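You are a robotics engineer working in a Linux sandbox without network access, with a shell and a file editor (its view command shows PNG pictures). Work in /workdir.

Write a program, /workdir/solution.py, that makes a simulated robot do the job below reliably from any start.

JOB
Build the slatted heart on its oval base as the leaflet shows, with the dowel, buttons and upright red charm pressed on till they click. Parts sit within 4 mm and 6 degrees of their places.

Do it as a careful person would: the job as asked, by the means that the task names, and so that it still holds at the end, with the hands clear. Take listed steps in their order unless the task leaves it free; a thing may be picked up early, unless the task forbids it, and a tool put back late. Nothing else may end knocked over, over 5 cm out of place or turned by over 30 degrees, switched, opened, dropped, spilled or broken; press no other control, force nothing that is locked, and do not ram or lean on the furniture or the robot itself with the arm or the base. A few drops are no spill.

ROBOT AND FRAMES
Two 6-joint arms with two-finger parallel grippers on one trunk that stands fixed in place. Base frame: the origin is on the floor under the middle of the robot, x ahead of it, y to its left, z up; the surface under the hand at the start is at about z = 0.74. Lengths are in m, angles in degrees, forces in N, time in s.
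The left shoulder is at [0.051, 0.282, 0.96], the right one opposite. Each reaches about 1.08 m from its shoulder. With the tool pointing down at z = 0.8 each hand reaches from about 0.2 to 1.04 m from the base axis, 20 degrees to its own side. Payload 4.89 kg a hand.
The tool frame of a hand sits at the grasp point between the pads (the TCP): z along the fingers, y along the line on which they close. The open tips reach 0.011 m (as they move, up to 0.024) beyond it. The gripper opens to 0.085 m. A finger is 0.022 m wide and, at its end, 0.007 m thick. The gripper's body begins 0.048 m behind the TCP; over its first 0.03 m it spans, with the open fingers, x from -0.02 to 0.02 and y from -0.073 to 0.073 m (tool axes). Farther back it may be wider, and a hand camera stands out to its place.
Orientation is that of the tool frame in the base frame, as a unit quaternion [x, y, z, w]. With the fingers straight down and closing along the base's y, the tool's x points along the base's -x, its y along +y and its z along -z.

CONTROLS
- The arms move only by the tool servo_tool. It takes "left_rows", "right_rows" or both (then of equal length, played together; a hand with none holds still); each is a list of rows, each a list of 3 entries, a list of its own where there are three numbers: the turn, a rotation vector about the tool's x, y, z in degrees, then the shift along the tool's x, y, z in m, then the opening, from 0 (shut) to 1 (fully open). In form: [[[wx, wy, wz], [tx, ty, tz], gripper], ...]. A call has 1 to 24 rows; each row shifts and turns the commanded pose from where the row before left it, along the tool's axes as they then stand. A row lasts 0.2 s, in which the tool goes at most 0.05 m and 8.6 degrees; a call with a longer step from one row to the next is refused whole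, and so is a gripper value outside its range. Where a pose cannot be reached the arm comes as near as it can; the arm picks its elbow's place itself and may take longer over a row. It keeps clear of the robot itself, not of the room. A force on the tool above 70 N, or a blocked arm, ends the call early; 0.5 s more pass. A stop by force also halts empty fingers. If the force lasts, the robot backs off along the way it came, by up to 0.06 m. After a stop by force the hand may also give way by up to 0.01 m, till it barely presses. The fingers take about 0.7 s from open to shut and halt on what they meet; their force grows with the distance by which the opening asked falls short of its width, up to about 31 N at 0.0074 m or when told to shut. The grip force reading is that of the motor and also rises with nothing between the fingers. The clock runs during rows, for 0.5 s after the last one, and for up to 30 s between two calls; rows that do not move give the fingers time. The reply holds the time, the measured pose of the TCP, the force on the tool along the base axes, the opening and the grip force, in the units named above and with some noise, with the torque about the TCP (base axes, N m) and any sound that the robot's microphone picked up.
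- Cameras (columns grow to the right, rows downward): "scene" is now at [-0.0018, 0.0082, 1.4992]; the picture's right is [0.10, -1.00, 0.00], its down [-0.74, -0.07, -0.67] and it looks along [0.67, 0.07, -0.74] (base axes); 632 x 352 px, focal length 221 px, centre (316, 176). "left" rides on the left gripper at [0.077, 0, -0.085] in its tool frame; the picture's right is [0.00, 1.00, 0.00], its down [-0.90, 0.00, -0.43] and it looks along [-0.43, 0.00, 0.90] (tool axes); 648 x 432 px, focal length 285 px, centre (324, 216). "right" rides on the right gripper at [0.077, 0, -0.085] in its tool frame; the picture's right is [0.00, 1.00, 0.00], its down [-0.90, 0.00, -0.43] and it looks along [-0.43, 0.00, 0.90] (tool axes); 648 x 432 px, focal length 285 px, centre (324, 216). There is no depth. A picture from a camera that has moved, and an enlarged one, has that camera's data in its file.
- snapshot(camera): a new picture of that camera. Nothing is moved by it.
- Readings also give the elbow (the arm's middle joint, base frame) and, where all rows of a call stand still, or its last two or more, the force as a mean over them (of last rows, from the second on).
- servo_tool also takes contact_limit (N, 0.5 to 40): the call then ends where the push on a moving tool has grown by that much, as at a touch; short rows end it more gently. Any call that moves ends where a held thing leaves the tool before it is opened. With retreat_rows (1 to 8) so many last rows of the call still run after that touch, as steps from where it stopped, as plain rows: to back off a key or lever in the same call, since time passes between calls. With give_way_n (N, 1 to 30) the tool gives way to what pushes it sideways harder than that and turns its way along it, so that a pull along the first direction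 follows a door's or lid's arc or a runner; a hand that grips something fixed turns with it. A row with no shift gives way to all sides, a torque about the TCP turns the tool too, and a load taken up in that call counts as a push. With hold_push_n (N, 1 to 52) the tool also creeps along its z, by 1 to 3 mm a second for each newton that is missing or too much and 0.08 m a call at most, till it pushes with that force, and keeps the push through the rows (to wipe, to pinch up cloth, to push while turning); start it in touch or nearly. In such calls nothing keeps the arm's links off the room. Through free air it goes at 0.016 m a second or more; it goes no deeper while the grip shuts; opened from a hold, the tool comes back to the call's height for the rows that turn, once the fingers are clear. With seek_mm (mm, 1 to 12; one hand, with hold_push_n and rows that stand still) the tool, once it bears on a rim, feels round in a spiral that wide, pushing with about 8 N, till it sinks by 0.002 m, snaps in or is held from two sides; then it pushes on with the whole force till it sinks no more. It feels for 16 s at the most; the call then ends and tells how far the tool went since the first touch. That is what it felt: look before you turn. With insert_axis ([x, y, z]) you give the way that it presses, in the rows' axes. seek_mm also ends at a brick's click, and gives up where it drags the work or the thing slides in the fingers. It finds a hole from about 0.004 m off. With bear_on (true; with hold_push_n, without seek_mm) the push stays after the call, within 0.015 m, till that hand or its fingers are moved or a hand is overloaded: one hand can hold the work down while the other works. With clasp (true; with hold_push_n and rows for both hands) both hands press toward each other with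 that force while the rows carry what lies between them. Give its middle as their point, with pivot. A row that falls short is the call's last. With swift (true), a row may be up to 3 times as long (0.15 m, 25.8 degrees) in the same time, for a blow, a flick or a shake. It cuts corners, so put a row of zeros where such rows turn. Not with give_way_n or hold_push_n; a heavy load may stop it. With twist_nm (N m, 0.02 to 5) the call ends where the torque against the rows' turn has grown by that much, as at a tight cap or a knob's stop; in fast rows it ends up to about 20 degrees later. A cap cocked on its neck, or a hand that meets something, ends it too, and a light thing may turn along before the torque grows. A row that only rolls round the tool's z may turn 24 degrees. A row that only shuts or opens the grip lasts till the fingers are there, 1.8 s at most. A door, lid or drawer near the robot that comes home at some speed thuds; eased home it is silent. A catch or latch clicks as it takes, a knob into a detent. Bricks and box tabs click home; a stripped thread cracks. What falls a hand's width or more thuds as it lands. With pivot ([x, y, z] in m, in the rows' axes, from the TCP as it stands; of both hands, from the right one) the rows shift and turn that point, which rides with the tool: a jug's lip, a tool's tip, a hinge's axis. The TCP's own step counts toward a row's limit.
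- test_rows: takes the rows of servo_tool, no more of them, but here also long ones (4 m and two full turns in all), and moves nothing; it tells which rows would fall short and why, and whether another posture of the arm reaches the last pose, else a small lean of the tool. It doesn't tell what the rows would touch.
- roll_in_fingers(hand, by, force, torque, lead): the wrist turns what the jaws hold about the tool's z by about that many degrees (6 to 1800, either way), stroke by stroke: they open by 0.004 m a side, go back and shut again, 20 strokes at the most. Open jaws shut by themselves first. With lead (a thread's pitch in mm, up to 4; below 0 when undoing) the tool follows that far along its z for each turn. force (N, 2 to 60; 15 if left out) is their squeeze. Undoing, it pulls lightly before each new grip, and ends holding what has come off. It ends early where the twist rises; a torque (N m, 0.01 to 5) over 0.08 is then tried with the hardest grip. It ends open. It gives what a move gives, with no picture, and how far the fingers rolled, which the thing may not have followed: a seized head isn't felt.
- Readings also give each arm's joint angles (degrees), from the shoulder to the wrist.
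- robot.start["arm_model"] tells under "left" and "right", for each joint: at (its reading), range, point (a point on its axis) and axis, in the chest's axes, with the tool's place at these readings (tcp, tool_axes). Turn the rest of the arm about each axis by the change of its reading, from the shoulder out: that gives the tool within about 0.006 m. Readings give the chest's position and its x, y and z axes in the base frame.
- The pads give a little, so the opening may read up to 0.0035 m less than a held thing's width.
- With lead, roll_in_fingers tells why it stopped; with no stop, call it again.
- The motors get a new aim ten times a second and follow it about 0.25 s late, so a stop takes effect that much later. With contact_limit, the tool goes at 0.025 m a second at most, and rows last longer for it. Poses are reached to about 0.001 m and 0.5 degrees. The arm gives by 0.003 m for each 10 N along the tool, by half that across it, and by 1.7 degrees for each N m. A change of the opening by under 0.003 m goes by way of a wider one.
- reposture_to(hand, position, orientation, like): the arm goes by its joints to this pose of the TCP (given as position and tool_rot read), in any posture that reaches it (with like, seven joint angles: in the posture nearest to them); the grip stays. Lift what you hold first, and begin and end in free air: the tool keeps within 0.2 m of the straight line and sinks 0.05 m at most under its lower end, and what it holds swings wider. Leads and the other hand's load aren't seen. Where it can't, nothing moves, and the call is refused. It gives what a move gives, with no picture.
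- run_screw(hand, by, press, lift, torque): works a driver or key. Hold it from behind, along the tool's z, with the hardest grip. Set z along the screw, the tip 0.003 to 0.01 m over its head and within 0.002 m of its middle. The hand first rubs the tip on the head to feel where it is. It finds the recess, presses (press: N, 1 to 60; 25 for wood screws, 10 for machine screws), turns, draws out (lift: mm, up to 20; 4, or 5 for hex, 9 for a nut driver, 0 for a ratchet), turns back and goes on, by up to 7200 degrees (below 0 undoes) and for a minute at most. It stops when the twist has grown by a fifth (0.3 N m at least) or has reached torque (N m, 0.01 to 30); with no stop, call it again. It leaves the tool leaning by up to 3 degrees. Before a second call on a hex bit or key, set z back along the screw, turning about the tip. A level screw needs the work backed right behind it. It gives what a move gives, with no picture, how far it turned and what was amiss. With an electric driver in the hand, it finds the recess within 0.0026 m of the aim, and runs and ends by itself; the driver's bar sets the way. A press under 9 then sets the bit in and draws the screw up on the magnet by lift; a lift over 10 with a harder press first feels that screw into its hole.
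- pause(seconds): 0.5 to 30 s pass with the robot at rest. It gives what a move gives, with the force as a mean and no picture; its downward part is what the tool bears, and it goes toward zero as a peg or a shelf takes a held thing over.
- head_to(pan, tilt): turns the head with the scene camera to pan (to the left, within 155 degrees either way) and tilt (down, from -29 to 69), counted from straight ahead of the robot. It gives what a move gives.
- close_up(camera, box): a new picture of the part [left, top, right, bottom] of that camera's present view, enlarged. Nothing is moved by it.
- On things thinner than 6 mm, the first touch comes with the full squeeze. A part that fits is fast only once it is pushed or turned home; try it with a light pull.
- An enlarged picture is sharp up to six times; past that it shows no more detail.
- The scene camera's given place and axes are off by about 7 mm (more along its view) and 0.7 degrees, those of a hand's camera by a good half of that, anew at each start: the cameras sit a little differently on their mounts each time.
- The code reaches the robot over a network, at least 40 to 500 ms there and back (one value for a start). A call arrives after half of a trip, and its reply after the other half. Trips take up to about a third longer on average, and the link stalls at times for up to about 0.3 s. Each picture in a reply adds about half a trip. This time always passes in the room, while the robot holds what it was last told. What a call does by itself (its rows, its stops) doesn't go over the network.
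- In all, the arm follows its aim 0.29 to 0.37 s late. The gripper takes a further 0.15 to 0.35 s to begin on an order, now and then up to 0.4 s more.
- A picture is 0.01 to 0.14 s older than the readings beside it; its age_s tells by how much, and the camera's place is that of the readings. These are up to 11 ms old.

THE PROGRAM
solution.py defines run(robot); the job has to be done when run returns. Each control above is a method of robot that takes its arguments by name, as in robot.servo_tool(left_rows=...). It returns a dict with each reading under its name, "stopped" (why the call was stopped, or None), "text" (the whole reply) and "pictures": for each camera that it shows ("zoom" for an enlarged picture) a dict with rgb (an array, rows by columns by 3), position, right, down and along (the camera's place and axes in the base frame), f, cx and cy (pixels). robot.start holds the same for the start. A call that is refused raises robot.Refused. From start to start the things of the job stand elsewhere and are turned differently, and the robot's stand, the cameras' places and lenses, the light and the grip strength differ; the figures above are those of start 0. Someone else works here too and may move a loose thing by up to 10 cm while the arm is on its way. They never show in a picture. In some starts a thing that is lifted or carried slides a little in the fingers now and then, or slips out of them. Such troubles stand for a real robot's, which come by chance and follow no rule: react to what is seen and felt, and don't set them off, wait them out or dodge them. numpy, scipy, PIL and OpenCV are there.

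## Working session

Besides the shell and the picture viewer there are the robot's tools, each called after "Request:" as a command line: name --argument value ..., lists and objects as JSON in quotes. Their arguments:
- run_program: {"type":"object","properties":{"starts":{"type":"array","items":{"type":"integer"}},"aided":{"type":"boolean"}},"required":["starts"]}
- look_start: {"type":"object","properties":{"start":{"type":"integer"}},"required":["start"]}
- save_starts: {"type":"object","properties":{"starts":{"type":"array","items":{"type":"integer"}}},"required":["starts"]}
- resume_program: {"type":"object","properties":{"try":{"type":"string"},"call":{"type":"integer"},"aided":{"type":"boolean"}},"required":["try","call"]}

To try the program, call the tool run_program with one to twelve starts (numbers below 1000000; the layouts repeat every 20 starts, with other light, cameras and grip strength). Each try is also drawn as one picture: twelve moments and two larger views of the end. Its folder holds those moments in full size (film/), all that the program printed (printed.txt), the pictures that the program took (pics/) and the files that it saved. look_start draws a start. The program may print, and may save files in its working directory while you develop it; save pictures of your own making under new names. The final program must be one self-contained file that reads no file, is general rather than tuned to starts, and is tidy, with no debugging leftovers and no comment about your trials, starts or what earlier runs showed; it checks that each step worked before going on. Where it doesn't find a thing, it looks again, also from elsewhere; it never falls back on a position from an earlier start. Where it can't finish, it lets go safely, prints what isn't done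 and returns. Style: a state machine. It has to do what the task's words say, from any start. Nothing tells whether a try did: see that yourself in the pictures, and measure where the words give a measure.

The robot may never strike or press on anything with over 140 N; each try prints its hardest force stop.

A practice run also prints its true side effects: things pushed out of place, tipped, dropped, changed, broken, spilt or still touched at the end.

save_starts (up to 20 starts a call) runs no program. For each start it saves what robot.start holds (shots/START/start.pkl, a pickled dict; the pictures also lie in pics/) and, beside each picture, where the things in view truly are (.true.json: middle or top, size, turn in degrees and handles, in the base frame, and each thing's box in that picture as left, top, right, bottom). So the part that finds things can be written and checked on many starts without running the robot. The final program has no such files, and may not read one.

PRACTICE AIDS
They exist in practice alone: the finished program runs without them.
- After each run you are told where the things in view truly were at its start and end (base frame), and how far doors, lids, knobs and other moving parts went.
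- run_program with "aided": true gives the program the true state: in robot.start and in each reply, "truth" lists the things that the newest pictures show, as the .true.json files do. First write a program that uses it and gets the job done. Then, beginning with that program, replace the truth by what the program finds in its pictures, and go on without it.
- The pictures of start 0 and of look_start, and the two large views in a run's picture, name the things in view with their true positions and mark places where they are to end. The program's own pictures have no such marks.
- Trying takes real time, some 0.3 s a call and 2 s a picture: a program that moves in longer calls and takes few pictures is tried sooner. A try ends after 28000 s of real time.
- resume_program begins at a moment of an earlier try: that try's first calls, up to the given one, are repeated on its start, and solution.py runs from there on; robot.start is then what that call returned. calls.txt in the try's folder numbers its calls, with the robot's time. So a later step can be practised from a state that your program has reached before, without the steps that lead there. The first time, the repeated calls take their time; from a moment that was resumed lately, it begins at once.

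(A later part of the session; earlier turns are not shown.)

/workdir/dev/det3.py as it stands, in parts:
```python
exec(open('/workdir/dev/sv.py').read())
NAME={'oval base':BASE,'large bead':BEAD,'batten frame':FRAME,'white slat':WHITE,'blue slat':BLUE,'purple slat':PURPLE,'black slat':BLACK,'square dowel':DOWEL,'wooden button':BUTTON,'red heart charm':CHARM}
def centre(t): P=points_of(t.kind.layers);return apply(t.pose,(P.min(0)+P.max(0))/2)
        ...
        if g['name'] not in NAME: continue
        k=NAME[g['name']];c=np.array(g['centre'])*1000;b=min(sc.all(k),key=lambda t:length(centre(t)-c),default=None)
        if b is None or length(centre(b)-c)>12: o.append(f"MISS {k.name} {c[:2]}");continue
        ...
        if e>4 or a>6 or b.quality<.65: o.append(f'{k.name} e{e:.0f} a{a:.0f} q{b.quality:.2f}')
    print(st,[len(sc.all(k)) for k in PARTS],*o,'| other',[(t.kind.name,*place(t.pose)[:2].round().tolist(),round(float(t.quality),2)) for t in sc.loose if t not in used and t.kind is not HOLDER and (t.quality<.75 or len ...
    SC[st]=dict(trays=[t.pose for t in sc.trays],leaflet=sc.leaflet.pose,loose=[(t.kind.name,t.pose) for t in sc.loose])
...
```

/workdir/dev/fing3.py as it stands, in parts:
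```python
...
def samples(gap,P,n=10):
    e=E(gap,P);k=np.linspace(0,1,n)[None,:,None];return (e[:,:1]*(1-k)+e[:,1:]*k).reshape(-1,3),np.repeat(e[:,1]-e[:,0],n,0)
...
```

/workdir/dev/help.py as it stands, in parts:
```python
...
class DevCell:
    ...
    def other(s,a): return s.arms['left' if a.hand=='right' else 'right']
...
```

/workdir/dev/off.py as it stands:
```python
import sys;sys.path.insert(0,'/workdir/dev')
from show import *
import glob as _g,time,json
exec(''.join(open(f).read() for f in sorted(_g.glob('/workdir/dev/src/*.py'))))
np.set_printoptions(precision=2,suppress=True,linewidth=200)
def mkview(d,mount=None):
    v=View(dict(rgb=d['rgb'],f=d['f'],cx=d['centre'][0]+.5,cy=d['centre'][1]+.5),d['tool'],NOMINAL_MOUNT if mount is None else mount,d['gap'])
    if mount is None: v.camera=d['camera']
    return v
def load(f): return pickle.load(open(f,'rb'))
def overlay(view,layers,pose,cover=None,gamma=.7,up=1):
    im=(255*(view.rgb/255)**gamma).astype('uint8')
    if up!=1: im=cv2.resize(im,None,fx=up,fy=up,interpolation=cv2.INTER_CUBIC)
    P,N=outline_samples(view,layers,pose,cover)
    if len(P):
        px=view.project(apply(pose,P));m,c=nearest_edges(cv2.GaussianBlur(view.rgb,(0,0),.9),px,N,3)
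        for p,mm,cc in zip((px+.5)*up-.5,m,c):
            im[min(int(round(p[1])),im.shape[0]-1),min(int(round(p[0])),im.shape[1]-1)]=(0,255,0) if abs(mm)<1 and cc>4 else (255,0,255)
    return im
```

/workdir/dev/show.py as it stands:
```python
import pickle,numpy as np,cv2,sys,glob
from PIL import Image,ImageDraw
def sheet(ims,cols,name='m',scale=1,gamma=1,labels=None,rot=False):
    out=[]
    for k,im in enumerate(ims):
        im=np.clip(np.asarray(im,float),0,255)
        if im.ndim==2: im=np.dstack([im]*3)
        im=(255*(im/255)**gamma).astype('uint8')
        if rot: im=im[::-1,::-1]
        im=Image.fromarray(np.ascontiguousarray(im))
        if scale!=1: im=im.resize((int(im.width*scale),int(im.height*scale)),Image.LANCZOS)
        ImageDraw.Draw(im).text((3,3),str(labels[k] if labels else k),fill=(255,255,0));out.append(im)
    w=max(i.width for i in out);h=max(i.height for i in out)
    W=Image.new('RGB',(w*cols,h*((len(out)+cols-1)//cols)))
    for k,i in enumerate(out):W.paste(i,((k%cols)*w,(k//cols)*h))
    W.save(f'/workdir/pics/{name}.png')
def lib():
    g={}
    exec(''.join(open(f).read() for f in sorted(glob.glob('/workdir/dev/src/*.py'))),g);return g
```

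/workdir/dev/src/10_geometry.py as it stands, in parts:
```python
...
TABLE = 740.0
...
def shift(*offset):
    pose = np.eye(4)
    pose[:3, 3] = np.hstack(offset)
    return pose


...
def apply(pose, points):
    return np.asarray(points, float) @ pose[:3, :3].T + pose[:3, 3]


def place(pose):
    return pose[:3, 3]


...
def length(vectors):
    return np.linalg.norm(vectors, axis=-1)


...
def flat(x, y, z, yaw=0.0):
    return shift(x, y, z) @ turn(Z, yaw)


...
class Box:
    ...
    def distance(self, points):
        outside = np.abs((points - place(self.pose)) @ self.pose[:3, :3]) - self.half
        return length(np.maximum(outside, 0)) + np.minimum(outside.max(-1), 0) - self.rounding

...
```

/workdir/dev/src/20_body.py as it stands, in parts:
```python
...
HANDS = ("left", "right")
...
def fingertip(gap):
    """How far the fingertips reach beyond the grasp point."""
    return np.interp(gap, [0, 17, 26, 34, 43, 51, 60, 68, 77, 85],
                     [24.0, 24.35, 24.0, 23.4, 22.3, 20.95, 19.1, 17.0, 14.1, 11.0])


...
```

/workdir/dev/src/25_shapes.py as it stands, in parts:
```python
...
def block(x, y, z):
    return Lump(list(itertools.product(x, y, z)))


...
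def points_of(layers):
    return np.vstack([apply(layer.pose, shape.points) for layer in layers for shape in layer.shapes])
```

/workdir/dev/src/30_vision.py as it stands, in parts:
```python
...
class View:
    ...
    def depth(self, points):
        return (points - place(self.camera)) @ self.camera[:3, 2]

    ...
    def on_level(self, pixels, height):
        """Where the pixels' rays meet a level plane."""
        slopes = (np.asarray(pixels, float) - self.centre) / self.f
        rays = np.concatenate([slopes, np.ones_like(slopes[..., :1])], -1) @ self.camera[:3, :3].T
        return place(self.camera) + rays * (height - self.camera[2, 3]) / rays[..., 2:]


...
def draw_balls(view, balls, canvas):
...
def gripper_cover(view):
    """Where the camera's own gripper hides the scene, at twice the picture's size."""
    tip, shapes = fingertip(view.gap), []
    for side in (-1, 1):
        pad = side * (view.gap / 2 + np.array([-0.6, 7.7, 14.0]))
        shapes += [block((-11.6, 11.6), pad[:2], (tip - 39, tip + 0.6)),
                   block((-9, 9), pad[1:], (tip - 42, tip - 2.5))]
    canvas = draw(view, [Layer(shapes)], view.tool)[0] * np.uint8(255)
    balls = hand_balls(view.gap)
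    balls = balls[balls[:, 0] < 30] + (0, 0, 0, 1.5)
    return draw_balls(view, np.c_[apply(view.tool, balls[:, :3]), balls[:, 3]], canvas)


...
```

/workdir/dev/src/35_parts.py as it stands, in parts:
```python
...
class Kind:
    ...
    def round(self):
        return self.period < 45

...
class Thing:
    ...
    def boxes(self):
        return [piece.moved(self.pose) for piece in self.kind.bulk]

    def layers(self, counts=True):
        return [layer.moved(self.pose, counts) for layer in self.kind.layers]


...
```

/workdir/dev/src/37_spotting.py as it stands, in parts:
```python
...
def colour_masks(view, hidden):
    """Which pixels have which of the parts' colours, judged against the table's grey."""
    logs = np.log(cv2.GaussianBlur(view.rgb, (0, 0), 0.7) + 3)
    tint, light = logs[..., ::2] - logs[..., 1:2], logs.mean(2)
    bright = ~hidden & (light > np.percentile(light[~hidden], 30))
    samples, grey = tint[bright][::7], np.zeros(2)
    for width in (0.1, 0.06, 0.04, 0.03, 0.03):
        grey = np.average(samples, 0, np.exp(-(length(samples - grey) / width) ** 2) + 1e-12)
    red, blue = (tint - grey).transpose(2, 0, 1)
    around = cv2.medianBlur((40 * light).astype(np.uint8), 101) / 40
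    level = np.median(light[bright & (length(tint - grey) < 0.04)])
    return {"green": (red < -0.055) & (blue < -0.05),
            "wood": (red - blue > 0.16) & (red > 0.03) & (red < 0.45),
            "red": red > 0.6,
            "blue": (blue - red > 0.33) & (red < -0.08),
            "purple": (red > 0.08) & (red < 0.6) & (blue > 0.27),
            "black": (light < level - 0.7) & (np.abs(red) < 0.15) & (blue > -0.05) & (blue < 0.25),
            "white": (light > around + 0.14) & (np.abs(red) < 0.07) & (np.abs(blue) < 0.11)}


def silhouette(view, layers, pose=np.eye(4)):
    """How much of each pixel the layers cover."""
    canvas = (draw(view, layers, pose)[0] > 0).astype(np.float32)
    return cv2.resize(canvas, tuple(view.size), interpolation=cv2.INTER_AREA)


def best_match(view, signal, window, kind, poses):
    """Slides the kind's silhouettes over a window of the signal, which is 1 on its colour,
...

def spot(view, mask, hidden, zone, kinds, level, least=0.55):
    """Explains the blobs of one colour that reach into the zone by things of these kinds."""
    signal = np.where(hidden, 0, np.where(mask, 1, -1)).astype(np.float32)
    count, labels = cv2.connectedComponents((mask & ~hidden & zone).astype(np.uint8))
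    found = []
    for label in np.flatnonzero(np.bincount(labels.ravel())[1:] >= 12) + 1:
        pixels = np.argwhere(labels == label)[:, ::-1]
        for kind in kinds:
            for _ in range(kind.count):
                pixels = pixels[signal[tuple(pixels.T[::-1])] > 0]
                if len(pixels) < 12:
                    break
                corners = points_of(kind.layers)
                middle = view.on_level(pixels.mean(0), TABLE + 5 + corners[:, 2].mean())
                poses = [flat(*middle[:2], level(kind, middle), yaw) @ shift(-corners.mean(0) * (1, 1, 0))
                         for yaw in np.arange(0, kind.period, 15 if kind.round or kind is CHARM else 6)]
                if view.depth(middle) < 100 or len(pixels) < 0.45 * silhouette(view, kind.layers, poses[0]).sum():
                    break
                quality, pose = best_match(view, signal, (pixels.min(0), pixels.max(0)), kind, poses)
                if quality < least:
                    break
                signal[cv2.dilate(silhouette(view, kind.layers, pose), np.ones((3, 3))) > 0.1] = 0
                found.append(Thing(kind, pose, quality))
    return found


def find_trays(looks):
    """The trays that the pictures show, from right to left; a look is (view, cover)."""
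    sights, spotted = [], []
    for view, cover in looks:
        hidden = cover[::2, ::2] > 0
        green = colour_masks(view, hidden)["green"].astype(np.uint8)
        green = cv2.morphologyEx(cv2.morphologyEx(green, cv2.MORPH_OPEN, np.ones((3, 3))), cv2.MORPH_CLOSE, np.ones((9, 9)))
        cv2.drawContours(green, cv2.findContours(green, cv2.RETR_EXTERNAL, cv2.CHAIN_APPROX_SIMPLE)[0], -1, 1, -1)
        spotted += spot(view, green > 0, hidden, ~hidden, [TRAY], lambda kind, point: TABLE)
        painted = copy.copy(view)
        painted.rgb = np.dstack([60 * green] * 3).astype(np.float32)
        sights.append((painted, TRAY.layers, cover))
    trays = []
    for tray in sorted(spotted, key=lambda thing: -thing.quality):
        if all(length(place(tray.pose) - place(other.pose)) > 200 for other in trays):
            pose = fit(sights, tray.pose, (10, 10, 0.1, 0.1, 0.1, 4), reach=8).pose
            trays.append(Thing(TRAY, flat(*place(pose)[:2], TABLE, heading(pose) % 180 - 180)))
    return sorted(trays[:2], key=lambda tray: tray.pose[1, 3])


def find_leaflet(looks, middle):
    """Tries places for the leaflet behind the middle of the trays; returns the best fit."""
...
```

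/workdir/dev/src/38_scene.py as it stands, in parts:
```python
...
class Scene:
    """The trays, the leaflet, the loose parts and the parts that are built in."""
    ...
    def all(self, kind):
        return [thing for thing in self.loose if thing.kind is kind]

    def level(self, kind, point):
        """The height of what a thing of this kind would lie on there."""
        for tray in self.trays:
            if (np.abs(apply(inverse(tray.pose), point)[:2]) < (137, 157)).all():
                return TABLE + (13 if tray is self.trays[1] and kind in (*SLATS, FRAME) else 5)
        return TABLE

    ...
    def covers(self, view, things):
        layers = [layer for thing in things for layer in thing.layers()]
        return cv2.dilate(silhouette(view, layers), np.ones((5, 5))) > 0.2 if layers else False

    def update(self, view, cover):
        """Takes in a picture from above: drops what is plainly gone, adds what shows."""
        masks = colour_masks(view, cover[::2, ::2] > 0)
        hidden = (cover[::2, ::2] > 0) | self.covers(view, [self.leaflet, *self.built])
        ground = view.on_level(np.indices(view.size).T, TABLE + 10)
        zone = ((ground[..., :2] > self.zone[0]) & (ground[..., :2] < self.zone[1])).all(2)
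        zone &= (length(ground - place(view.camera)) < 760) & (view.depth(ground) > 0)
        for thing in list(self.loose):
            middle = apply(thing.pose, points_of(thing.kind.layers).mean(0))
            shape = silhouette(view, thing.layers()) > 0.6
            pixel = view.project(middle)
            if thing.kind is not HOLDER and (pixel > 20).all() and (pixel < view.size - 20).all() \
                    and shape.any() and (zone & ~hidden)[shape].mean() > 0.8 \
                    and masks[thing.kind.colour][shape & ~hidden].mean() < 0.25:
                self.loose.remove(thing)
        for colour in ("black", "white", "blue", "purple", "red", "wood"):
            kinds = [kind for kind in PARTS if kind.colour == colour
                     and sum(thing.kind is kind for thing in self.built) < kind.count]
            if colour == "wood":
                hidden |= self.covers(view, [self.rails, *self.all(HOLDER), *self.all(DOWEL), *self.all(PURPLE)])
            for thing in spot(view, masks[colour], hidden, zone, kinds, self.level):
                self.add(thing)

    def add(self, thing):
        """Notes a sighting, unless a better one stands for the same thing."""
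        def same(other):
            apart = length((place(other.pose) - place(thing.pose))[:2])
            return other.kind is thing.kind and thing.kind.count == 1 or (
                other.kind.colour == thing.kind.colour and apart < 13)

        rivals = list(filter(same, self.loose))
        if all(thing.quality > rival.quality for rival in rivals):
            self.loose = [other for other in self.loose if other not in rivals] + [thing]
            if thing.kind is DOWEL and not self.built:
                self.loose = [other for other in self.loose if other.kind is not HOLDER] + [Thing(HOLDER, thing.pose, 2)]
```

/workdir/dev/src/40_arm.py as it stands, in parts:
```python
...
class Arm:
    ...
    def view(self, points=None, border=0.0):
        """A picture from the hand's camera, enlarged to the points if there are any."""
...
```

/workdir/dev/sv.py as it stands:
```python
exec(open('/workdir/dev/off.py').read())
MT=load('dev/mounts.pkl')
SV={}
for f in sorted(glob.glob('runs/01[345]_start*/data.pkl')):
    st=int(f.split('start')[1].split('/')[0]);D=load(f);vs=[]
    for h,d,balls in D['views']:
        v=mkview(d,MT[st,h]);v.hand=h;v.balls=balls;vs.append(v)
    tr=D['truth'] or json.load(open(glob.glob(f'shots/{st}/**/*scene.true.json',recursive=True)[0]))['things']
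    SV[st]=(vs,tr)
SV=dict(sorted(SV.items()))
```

```bash
cd /workdir && cat > dev/det4.py <<'EOF'
exec(open('/workdir/dev/sv.py').read())
C=dict(green=(0,120,0),wood=(230,160,60),red=(255,0,0),blue=(0,80,255),purple=(170,0,220),black=(0,0,0),white=(255,255,255))
def cm(v):
    hid=draw_balls(v,v.balls,gripper_cover(v))[::2,::2]>0;o=np.full(v.rgb.shape,128.)
    for k,m in colour_masks(v,hid).items(): o[m]=C[k]
    o[hid]=(80,80,110);return o
ims=[]
for st,k in eval(sys.argv[1]):
    v=SV[st][0][k];ims+=[v.rgb,cm(v)]
sheet(ims,4,rot=True,scale=.75)
EOF
python3 dev/det4.py "[(5,0),(5,3),(3,4),(2,2),(0,1),(4,0)]"
```

```text
(no output)
```

View /workdir/pics/m.png

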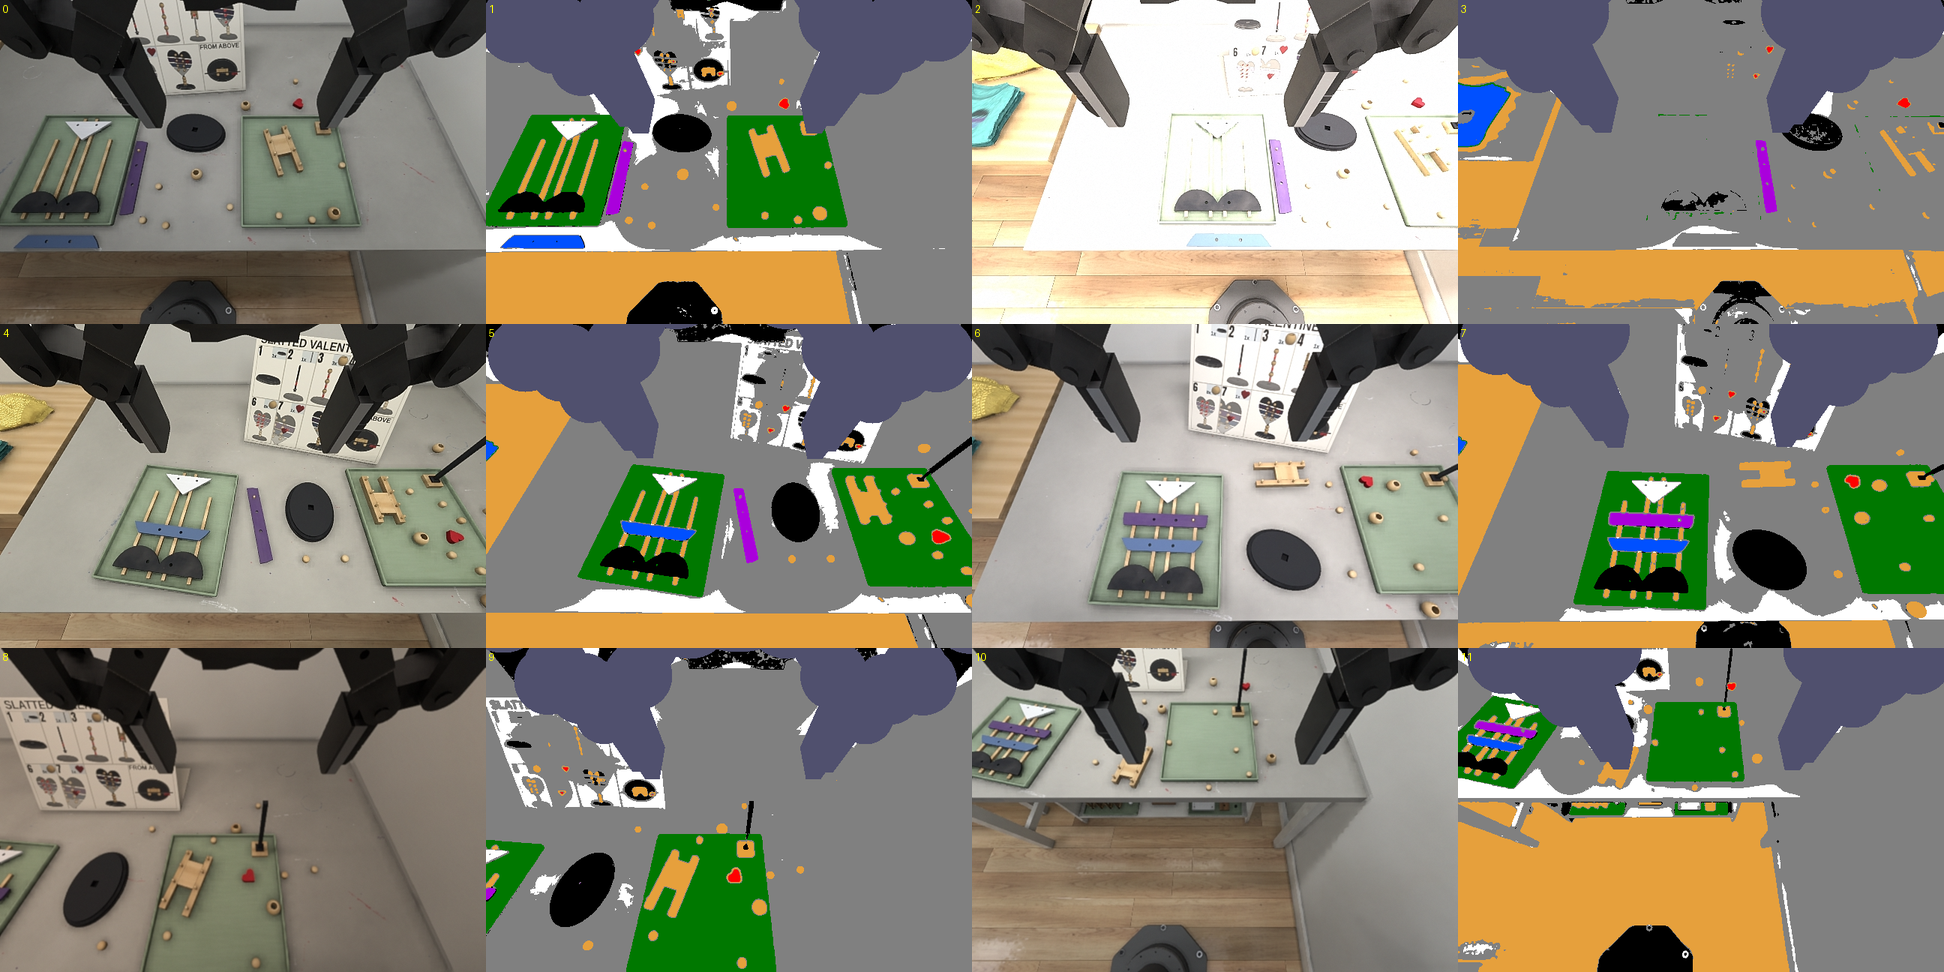

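```bash
cd /workdir && python3 - <<'EOF'
exec(open('/workdir/dev/sv.py').read())
for st,(vs,tr) in SV.items():
    D=load(glob.glob(f'runs/01[345]_start{st}/data.pkl')[0])
    print(st,[(int(np.median(v.rgb)),round(float((v.rgb.min(2)>250).mean()),2)) for v in vs],[int(np.median(d['rgb'])) for h,d in D['fingers']])
for st in range(20):
    d=load(f'shots/{st}/start.pkl');print(st,[int(np.median(p['rgb'])) for k,p in d['pictures'].items()],end='; ')
EOF
grep -n "left" runs/015_start5/calls.txt | head -20
```

```text
0 [(82, 0.0), (115, 0.0), (83, 0.0), (132, 0.0)] [105, 98, 51, 154, 140, 103]
1 [(110, 0.0), (109, 0.0), (121, 0.0), (133, 0.0)] [116, 112, 83, 146, 127, 63]
2 [(156, 0.0), (179, 0.03), (172, 0.03), (188, 0.1)] [166, 148, 101, 209, 191, 142]
3 [(120, 0.0), (144, 0.0), (155, 0.0), (112, 0.0), (148, 0.0), (182, 0.01)] [167, 133, 125, 180, 172, 156]
4 [(129, 0.0), (149, 0.0), (155, 0.0), (127, 0.0), (174, 0.01), (174, 0.0)] [156, 159, 157, 185, 189, 172]
5 [(110, 0.0), (116, 0.0), (131, 0.0), (253, 0.45), (254, 0.66), (254, 0.74)] [133, 120, 124, 254, 254, 253]
6 [(118, 0.0), (134, 0.0), (142, 0.0), (122, 0.0), (153, 0.0), (169, 0.0)] [143, 130, 138, 152, 154, 149]
7 [(95, 0.0), (120, 0.0), (117, 0.0), (90, 0.0), (119, 0.0), (134, 0.0)] [128, 107, 103, 142, 119, 108]
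8 [(133, 0.0), (134, 0.0), (141, 0.0), (138, 0.0), (160, 0.0), (186, 0.01)] [153, 137, 131, 197, 188, 181]
9 [(121, 0.0), (154, 0.0), (140, 0.0), (112, 0.0), (133, 0.0), (142, 0.0)] [136, 134, 128, 159, 159, 152]
10 [(129, 0.0), (133, 0.0), (142, 0.0), (143, 0.0), (163, 0.0), (173, 0.0)] [131, 126, 143, 168, 172, 161]
11 [(110, 0.0), (139, 0.0), (139, 0.0), (101, 0.0), (151, 0.0), (141, 0.0)] [128, 129, 126, 163, 153, 142]
12 [(143, 0.0), (159, 0.01), (152, 0.0), (154, 0.0), (175, 0.0), (187, 0.01)] [163, 171, 156, 182, 192, 173]
13 [(131, 0.0), (123, 0.0), (136, 0.0), (130, 0.0)] [128, 125, 118, 160, 169, 64]
15 [(136, 0.0), (124, 0.0), (148, 0.0), (141, 0.0), (139, 0.0), (155, 0.0)] [138, 133, 139, 156, 148, 159]
16 [(145, 0.0), (153, 0.0), (158, 0.0), (104, 0.0), (157, 0.0), (162, 0.0)] [161, 136, 161, 165, 169, 154]
0 [104, 90, 123]; 1 [112, 103, 121]; 2 [153, 168, 155]; 3 [119, 138, 153]; 4 [148, 143, 166]; 5 [123, 118, 254]; 6 [128, 125, 144]; 7 [114, 109, 110]; 8 [147, 133, 167]; 9 [135, 132, 129]; 10 [136, 139, 148]; 11 [114, 118, 136]; 12 [147, 148, 170]; 13 [116, 138, 138]; 14 [134, 143, 140]; 15 [138, 123, 130]; 16 [140, 145, 123]; 17 [139, 120, 140]; 18 [134, 142, 142]; 19 [118, 117, 128]; 
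```

Request:
save_starts --starts '[20,21,22,23,24,25,26,27,28,29,30,31,32,33,34,35,36,37,38,39]'

```text
shots/20: start.pkl, pics/000_scene.true.json, pics/000_right.true.json, pics/000_left.true.json
shots/21: start.pkl, pics/000_scene.true.json, pics/000_right.true.json, pics/000_left.true.json
shots/22: start.pkl, pics/000_scene.true.json, pics/000_right.true.json, pics/000_left.true.json
shots/23: start.pkl, pics/000_scene.true.json, pics/000_right.true.json, pics/000_left.true.json
shots/24: start.pkl, pics/000_scene.true.json, pics/000_right.true.json, pics/000_left.true.json
shots/25: start.pkl, pics/000_scene.true.json, pics/000_right.true.json, pics/000_left.true.json
shots/26: start.pkl, pics/000_scene.true.json, pics/000_right.true.json, pics/000_left.true.json
shots/27: start.pkl, pics/000_scene.true.json, pics/000_right.true.json, pics/000_left.true.json
shots/28: start.pkl, pics/000_scene.true.json, pics/000_right.true.json, pics/000_left.true.json
shots/29: start.pkl, pics/000_scene.true.json, pics/000_right.true.json, pics/000_left.true.json
shots/30: start.pkl, pics/000_scene.true.json, pics/000_right.true.json, pics/000_left.true.json
shots/31: start.pkl, pics/000_scene.true.json, pics/000_right.true.json, pics/000_left.true.json
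shots/32: start.pkl, pics/000_scene.true.json, pics/000_right.true.json, pics/000_left.true.json
shots/33: start.pkl, pics/000_scene.true.json, pics/000_right.true.json, pics/000_left.true.json
shots/34: start.pkl, pics/000_scene.true.json, pics/000_right.true.json, pics/000_left.true.json
shots/35: start.pkl, pics/000_scene.true.json, pics/000_right.true.json, pics/000_left.true.json
shots/36: start.pkl, pics/000_scene.true.json, pics/000_right.true.json, pics/000_left.true.json
shots/37: start.pkl, pics/000_scene.true.json, pics/000_right.true.json, pics/000_left.true.json
shots/38: start.pkl, pics/000_scene.true.json, pics/000_right.true.json, pics/000_left.true.json
shots/39: start.pkl, pics/000_scene.true.json, pics/000_right.true.json, pics/000_left.true.json
```

Request:
save_starts --starts '[40,41,42,43,44,45,46,47,48,49,50,51,52,53,54,55,56,57,58,59]'

```text
shots/40: start.pkl, pics/000_scene.true.json, pics/000_right.true.json, pics/000_left.true.json
shots/41: start.pkl, pics/000_scene.true.json, pics/000_right.true.json, pics/000_left.true.json
shots/42: start.pkl, pics/000_scene.true.json, pics/000_right.true.json, pics/000_left.true.json
shots/43: start.pkl, pics/000_scene.true.json, pics/000_right.true.json, pics/000_left.true.json
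shots/44: start.pkl, pics/000_scene.true.json, pics/000_right.true.json, pics/000_left.true.json
shots/45: start.pkl, pics/000_scene.true.json, pics/000_right.true.json, pics/000_left.true.json
shots/46: start.pkl, pics/000_scene.true.json, pics/000_right.true.json, pics/000_left.true.json
shots/47: start.pkl, pics/000_scene.true.json, pics/000_right.true.json, pics/000_left.true.json
shots/48: start.pkl, pics/000_scene.true.json, pics/000_right.true.json, pics/000_left.true.json
shots/49: start.pkl, pics/000_scene.true.json, pics/000_right.true.json, pics/000_left.true.json
shots/50: start.pkl, pics/000_scene.true.json, pics/000_right.true.json, pics/000_left.true.json
shots/51: start.pkl, pics/000_scene.true.json, pics/000_right.true.json, pics/000_left.true.json
shots/52: start.pkl, pics/000_scene.true.json, pics/000_right.true.json, pics/000_left.true.json
shots/53: start.pkl, pics/000_scene.true.json, pics/000_right.true.json, pics/000_left.true.json
shots/54: start.pkl, pics/000_scene.true.json, pics/000_right.true.json, pics/000_left.true.json
shots/55: start.pkl, pics/000_scene.true.json, pics/000_right.true.json, pics/000_left.true.json
shots/56: start.pkl, pics/000_scene.true.json, pics/000_right.true.json, pics/000_left.true.json
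shots/57: start.pkl, pics/000_scene.true.json, pics/000_right.true.json, pics/000_left.true.json
shots/58: start.pkl, pics/000_scene.true.json, pics/000_right.true.json, pics/000_left.true.json
shots/59: start.pkl, pics/000_scene.true.json, pics/000_right.true.json, pics/000_left.true.json
```

```bash
cd /workdir && python3 - <<'EOF'
exec(open('/workdir/dev/off.py').read())
ims=[];lab=[]
for st in range(60):
    d=load(f'shots/{st}/start.pkl');m={k:int(np.median(p['rgb'])) for k,p in d['pictures'].items()}
    for k,p in d['pictures'].items():
        g=p['rgb'].mean(2)
        if m[k]>190 or m[k]<80 or g.std()<22: print(st,k,m[k],round(g.std()));ims.append(p['rgb']);lab.append(f'{st}{k}')
    if st in(5,25,45): print(st,m,[round(p['f'],1) for p in d['pictures'].values()])
sheet([load(f'shots/{st}/start.pkl')['pictures'][h]['rgb'] for st in range(20,60) for h in HANDS],10,scale=.25,rot=True,labels=[f'{st}{h[0]}' for st in range(20,60) for h in HANDS])
EOF
```

```text
5 left 254 65
5 {'scene': 123, 'right': 118, 'left': 254} [210.3, 284.6, 284.6]
25 {'scene': 95, 'right': 114, 'left': 119} [220.8, 284.6, 284.6]
45 {'scene': 128, 'right': 129, 'left': 152} [216.6, 284.6, 284.6]
47 left 201 72
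```

View /workdir/pics/m.png

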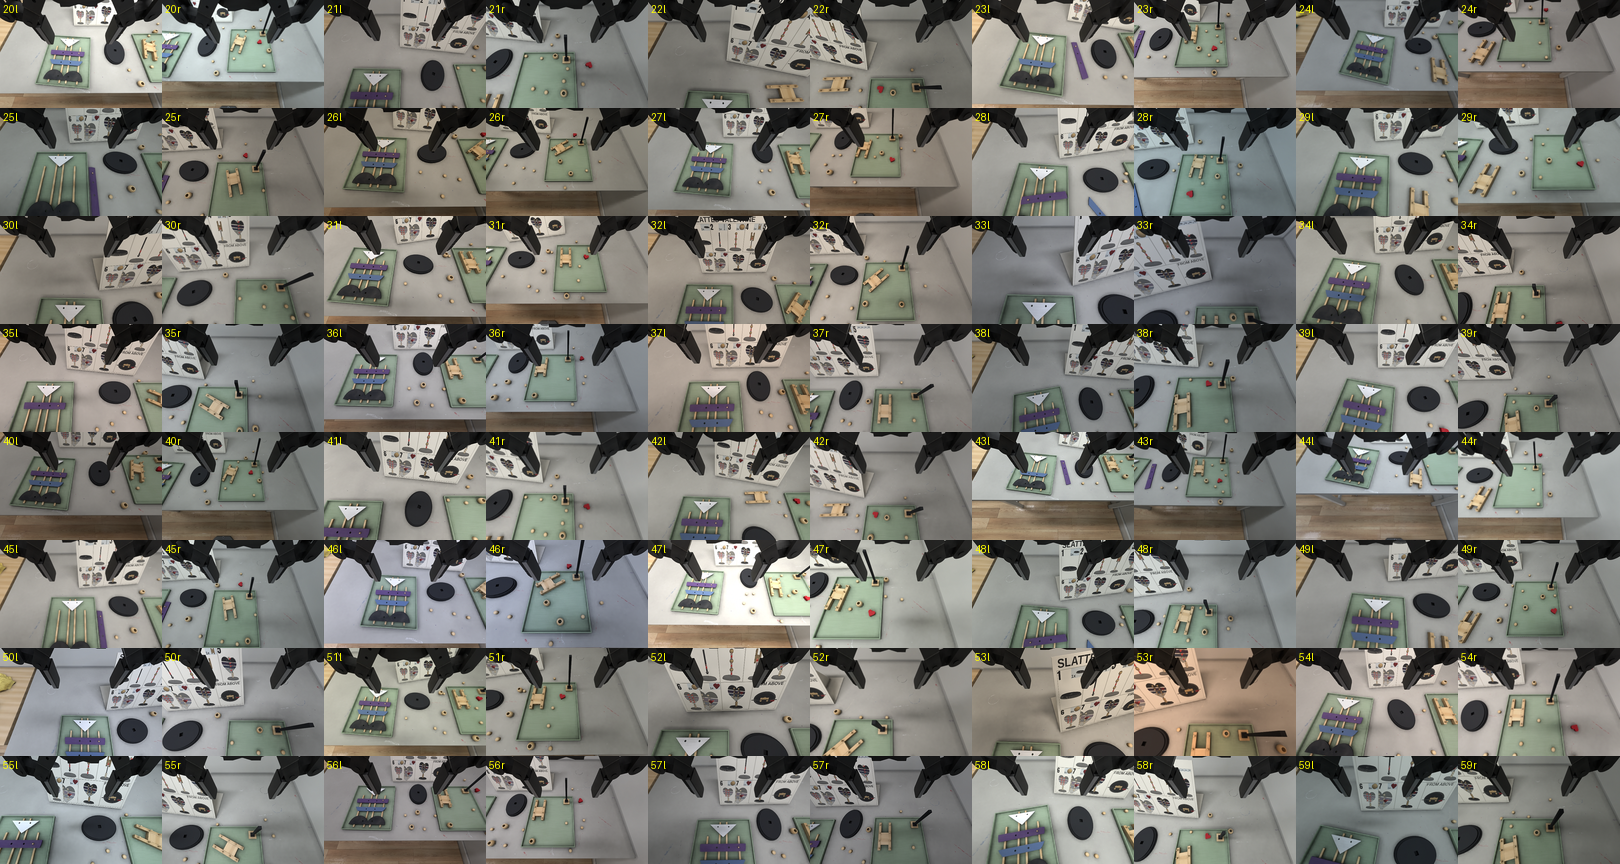

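```bash
cd /workdir && python3 - <<'EOF'
s=open('/workdir/dev/src/37_spotting.py').read()
s=s.replace('''    samples, grey = tint[bright][::7], np.zeros(2)
    for width in (0.1, 0.06, 0.04, 0.03, 0.03):
        grey = np.average(samples, 0, np.exp(-(length(samples - grey) / width) ** 2) + 1e-12)
''','''    samples = tint[bright][::29]
    closeness = np.exp(-(cdist(samples[::11], samples) / 0.025) ** 2)
    grey = np.average(samples, 0, closeness[np.argmax(closeness.sum(1) / (1 + 4 * length(samples[::11])))])
''')
s=s.replace('''"white": (light > around + 0.14) &''','''"white": (light > np.maximum(around, level - 0.04) + 0.14) &''')
a=s.index('def spot(');b=s.index('def find_trays(')
s=s[:a]+'''def spot(view, mask, hidden, zone, kinds, level):
    """Explains the blobs of one colour that lie in the zone by things of these kinds."""
    signal = np.where(hidden, 0, np.where(mask, 1, -1)).astype(np.float32)
    labels = cv2.connectedComponents((mask & ~hidden).astype(np.uint8))[1]
    sizes = np.bincount(labels.ravel())
    inside = np.bincount(labels[zone], minlength=len(sizes))
    found = []
    for label in np.flatnonzero((inside >= np.maximum(12, 0.6 * sizes))[1:]) + 1:
        pixels = np.argwhere(labels == label)[:, ::-1]
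        for kind in kinds:
            corners = points_of(kind.layers)
            for _ in range(kind.count):
                pixels = pixels[signal[tuple(pixels.T[::-1])] > 0]
                if len(pixels) < 12:
                    break
                middle = view.on_level(pixels.mean(0), TABLE + 5 + corners[:, 2].mean())
                poses = [flat(*middle[:2], level(kind, middle), yaw) @ shift(-corners.mean(0) * (1, 1, 0))
                         for yaw in np.arange(0, kind.period, 15 if kind.round else 6)]
                area = silhouette(view, kind.layers, poses[0]).sum()
                if view.depth(middle) < 100 or not 0.45 * area < len(pixels) < 6 * area:
                    break
                quality, pose = best_match(view, signal, (pixels.min(0), pixels.max(0)), kind, poses)
                if quality < (0.7 if kind.round else 0.55):
                    break
                signal[cv2.dilate(silhouette(view, kind.layers, pose), np.ones((3, 3))) > 0.1] = 0
                found.append(Thing(kind, pose, quality))
    return found


'''+s[b:]
open('/workdir/dev/src/37_spotting.py','w').write(s)

s=open('/workdir/dev/src/30_vision.py').read()
s=s.replace("tip, shapes = fingertip(view.gap), []","tip, shapes = fingertip(view.gap), [block((-14, 14), (-30, 30), (-80, -47))]")
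open('/workdir/dev/src/30_vision.py','w').write(s)

s=open('/workdir/dev/src/38_scene.py').read()
a=s.index('    def update(')
s=s[:a]+'''    def update(self, view, cover):
        """Takes in a picture from above: drops what is plainly gone, adds what shows."""
        masks = colour_masks(view, cover[::2, ::2] > 0)
        hidden = (cover[::2, ::2] > 0) | self.covers(view, [self.leaflet, *self.built])
        ground = view.on_level(np.indices(view.size).T, TABLE + 10)
        zone = ((ground[..., :2] > self.zone[0]) & (ground[..., :2] < self.zone[1])).all(2)
        zone &= (length(ground - place(view.camera)) < 760) & (view.depth(ground) > 0)
        clear = zone & ~hidden & ~self.covers(view, self.all(DOWEL))
        clear[:12] = clear[-12:] = clear[:, :12] = clear[:, -12:] = False
        glare = (view.rgb.min(2) > 248)[zone].mean() > 0.3 if zone.any() else True
        for thing in [] if glare else list(self.loose):
            shape = silhouette(view, thing.layers()) > 0.6
            if shape.any() and clear[shape].mean() > 0.9 and masks[thing.kind.colour][shape].mean() < 0.25:
                self.loose.remove(thing)
        for kinds in ((BASE, BLACK), (WHITE,), (BLUE,), (PURPLE,), (CHARM,), (FRAME, HOLDER), (BEAD, BUTTON)):
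            if FRAME in kinds:
                hidden |= self.covers(view, [self.rails, *self.all(PURPLE)]) | masks["black"]
            if BEAD in kinds:
                hidden |= self.covers(view, self.all(FRAME) + self.all(HOLDER))
            wanted = [kind for kind in kinds if self.still_needed(kind)]
            for thing in spot(view, masks[kinds[0].colour], hidden, zone, wanted, self.level):
                self.add(thing)

    def still_needed(self, kind):
        return kind.count - sum(thing.kind is kind for thing in self.built)

    def add(self, thing):
        """Notes a sighting, unless a larger or better one stands for the same thing."""
        def overlap(small, large):
            middle = apply(small.pose, small.kind.bulk[0].pose[:3, 3])
            return min(piece.distance(middle) for piece in large.boxes()) < 4

        rivals = [other for other in self.loose if other.kind is thing.kind and thing.kind.count == 1
                  or other.kind.colour == thing.kind.colour and (overlap(thing, other) or overlap(other, thing))]
        if all((rival.kind.round, -rival.quality) > (thing.kind.round, -thing.quality) for rival in rivals):
            self.loose = [other for other in self.loose if other not in rivals] + [thing]


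'''
open('/workdir/dev/src/38_scene.py','w').write(s)
s=open('/workdir/dev/det3.py').read()
s=s.replace("'square dowel':DOWEL","'square dowel':HOLDER").replace("c=np.array(g['centre'])*1000;","c=np.array(g['centre'])*1000-(0,0,93*(k is HOLDER));")
s=s.replace("(t.quality<.75 or len(sc.all(t.kind))>t.kind.count)","(t.quality<.65 or len(sc.all(t.kind))>t.kind.count)").replace("a>6 or","(a>6 and not(k is PURPLE and a>174)) or")
open('/workdir/dev/det3.py','w').write(s)
EOF
python3 dev/det3.py
```

```text
0 [1, 1, 1, 1, 1, 1, 0, 1, 4, 8] oval base e5 a5 q0.84 | other [('bead', 445.0, 501.0, 0.72)] 6.1
1 [1, 1, 1, 1, 1, 1, 0, 1, 3, 8] MISS dowel holder [ 550. -390.] | other [] 6.1
2 [1, 1, 1, 1, 1, 1, 0, 1, 3, 7] MISS dowel holder [ 550. -390.] MISS button [ 550. -421.] | other [] 6.1
3 [1, 1, 1, 1, 1, 1, 0, 1, 3, 9] | other [('button', 808.0, -448.0, 0.94), ('button', 546.0, -30.0, 0.72), ('button', 682.0, -37.0, 0.91)] 11.0
4 [1, 1, 1, 1, 1, 1, 0, 0, 4, 8] dowel holder e4 a0 q0.75 | other [('bead', 544.0, -287.0, 0.71)] 10.6
5 [1, 1, 1, 1, 1, 1, 0, 1, 3, 8] | other [] 7.2
6 [1, 1, 1, 1, 1, 1, 0, 1, 3, 8] blue slat e4 a3 q0.79 | other [] 8.8
7 [1, 1, 1, 1, 1, 1, 0, 1, 3, 9] | other [('button', 811.0, -233.0, 0.85), ('button', 458.0, 480.0, 0.81), ('button', 495.0, -137.0, 0.89)] 8.4
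8 [1, 1, 1, 1, 1, 1, 0, 1, 3, 8] charm e2 a11 q0.69 | other [] 8.0
9 [1, 1, 1, 1, 1, 1, 0, 1, 3, 8] | other [] 9.1
10 [1, 1, 1, 1, 1, 1, 0, 1, 3, 8] MISS dowel holder [ 550. -290.] | other [] 8.5
11 [1, 1, 1, 1, 1, 1, 0, 1, 3, 8] | other [] 10.6
12 [1, 1, 1, 1, 1, 1, 0, 1, 3, 8] MISS dowel holder [ 550. -490.] | other [] 8.6
13 [1, 1, 1, 1, 1, 1, 0, 1, 3, 8] MISS dowel holder [ 550. -390.] | other [] 8.6
15 [1, 1, 1, 1, 1, 1, 0, 1, 3, 8] MISS dowel holder [ 550. -340.] | other [] 9.5
16 [1, 1, 1, 1, 1, 1, 0, 1, 3, 8] dowel holder e4 a0 q0.80 | other [] 13.3<string>:927: DeprecationWarning: Bitwise inversion '~' on bool is deprecated and will be removed in Python 3.16. This returns the bitwise inversion of the underlying int object and is usually not what you expect from negating a bool. Use the 'not' operator for boolean negation or ~int(x) if you really want the bitwise inversion of the underlying int.
```

```bash
cd /workdir && python3 - <<'EOF'
s=open('/workdir/dev/src/38_scene.py').read()
s=s.replace('''        layers = [layer for thing in things for layer in thing.layers()]
        return cv2.dilate(silhouette(view, layers), np.ones((5, 5))) > 0.2 if layers else False''','''        layers = [layer for thing in things for layer in thing.layers()]
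        return cv2.dilate(silhouette(view, layers), np.ones((5, 5))) > 0.2''')
open('/workdir/dev/src/38_scene.py','w').write(s)
EOF
cat > /tmp/t.py <<'EOF'
exec(open('/workdir/dev/sv.py').read())
for st in(1,10):
    vs,tr=SV[st];looks=[(v,draw_balls(v,v.balls,gripper_cover(v))) for v in vs]
    trays=find_trays(looks);sc=Scene(trays,find_leaflet(looks,np.mean([place(k.pose) for k in trays],0)).pose)
    for l in looks: sc.update(*l);print(st,[(place(t.pose),t.quality) for t in sc.all(HOLDER)])
EOF
python3 /tmp/t.py
```

```text
1 [(array([ 205.48, -462.69,  740.  ]), np.float32(0.7944535))]
1 [(array([ 205.48, -462.69,  740.  ]), np.float32(0.7944535))]
1 [(array([ 203.46, -167.75,  740.  ]), np.float32(0.81006813))]
1 [(array([ 203.46, -167.75,  740.  ]), np.float32(0.81006813))]
10 [(array([ 203.51, -397.59,  740.  ]), np.float32(0.8082537))]
10 [(array([ 203.51, -397.59,  740.  ]), np.float32(0.8082537))]
10 [(array([ 203.51, -397.59,  740.  ]), np.float32(0.8082537))]
10 [(array([ 203.41, -123.19,  740.  ]), np.float32(0.8319146))]
10 [(array([ 203.41, -123.19,  740.  ]), np.float32(0.8319146))]
10 [(array([ 203.41, -123.19,  740.  ]), np.float32(0.8319146))]
```

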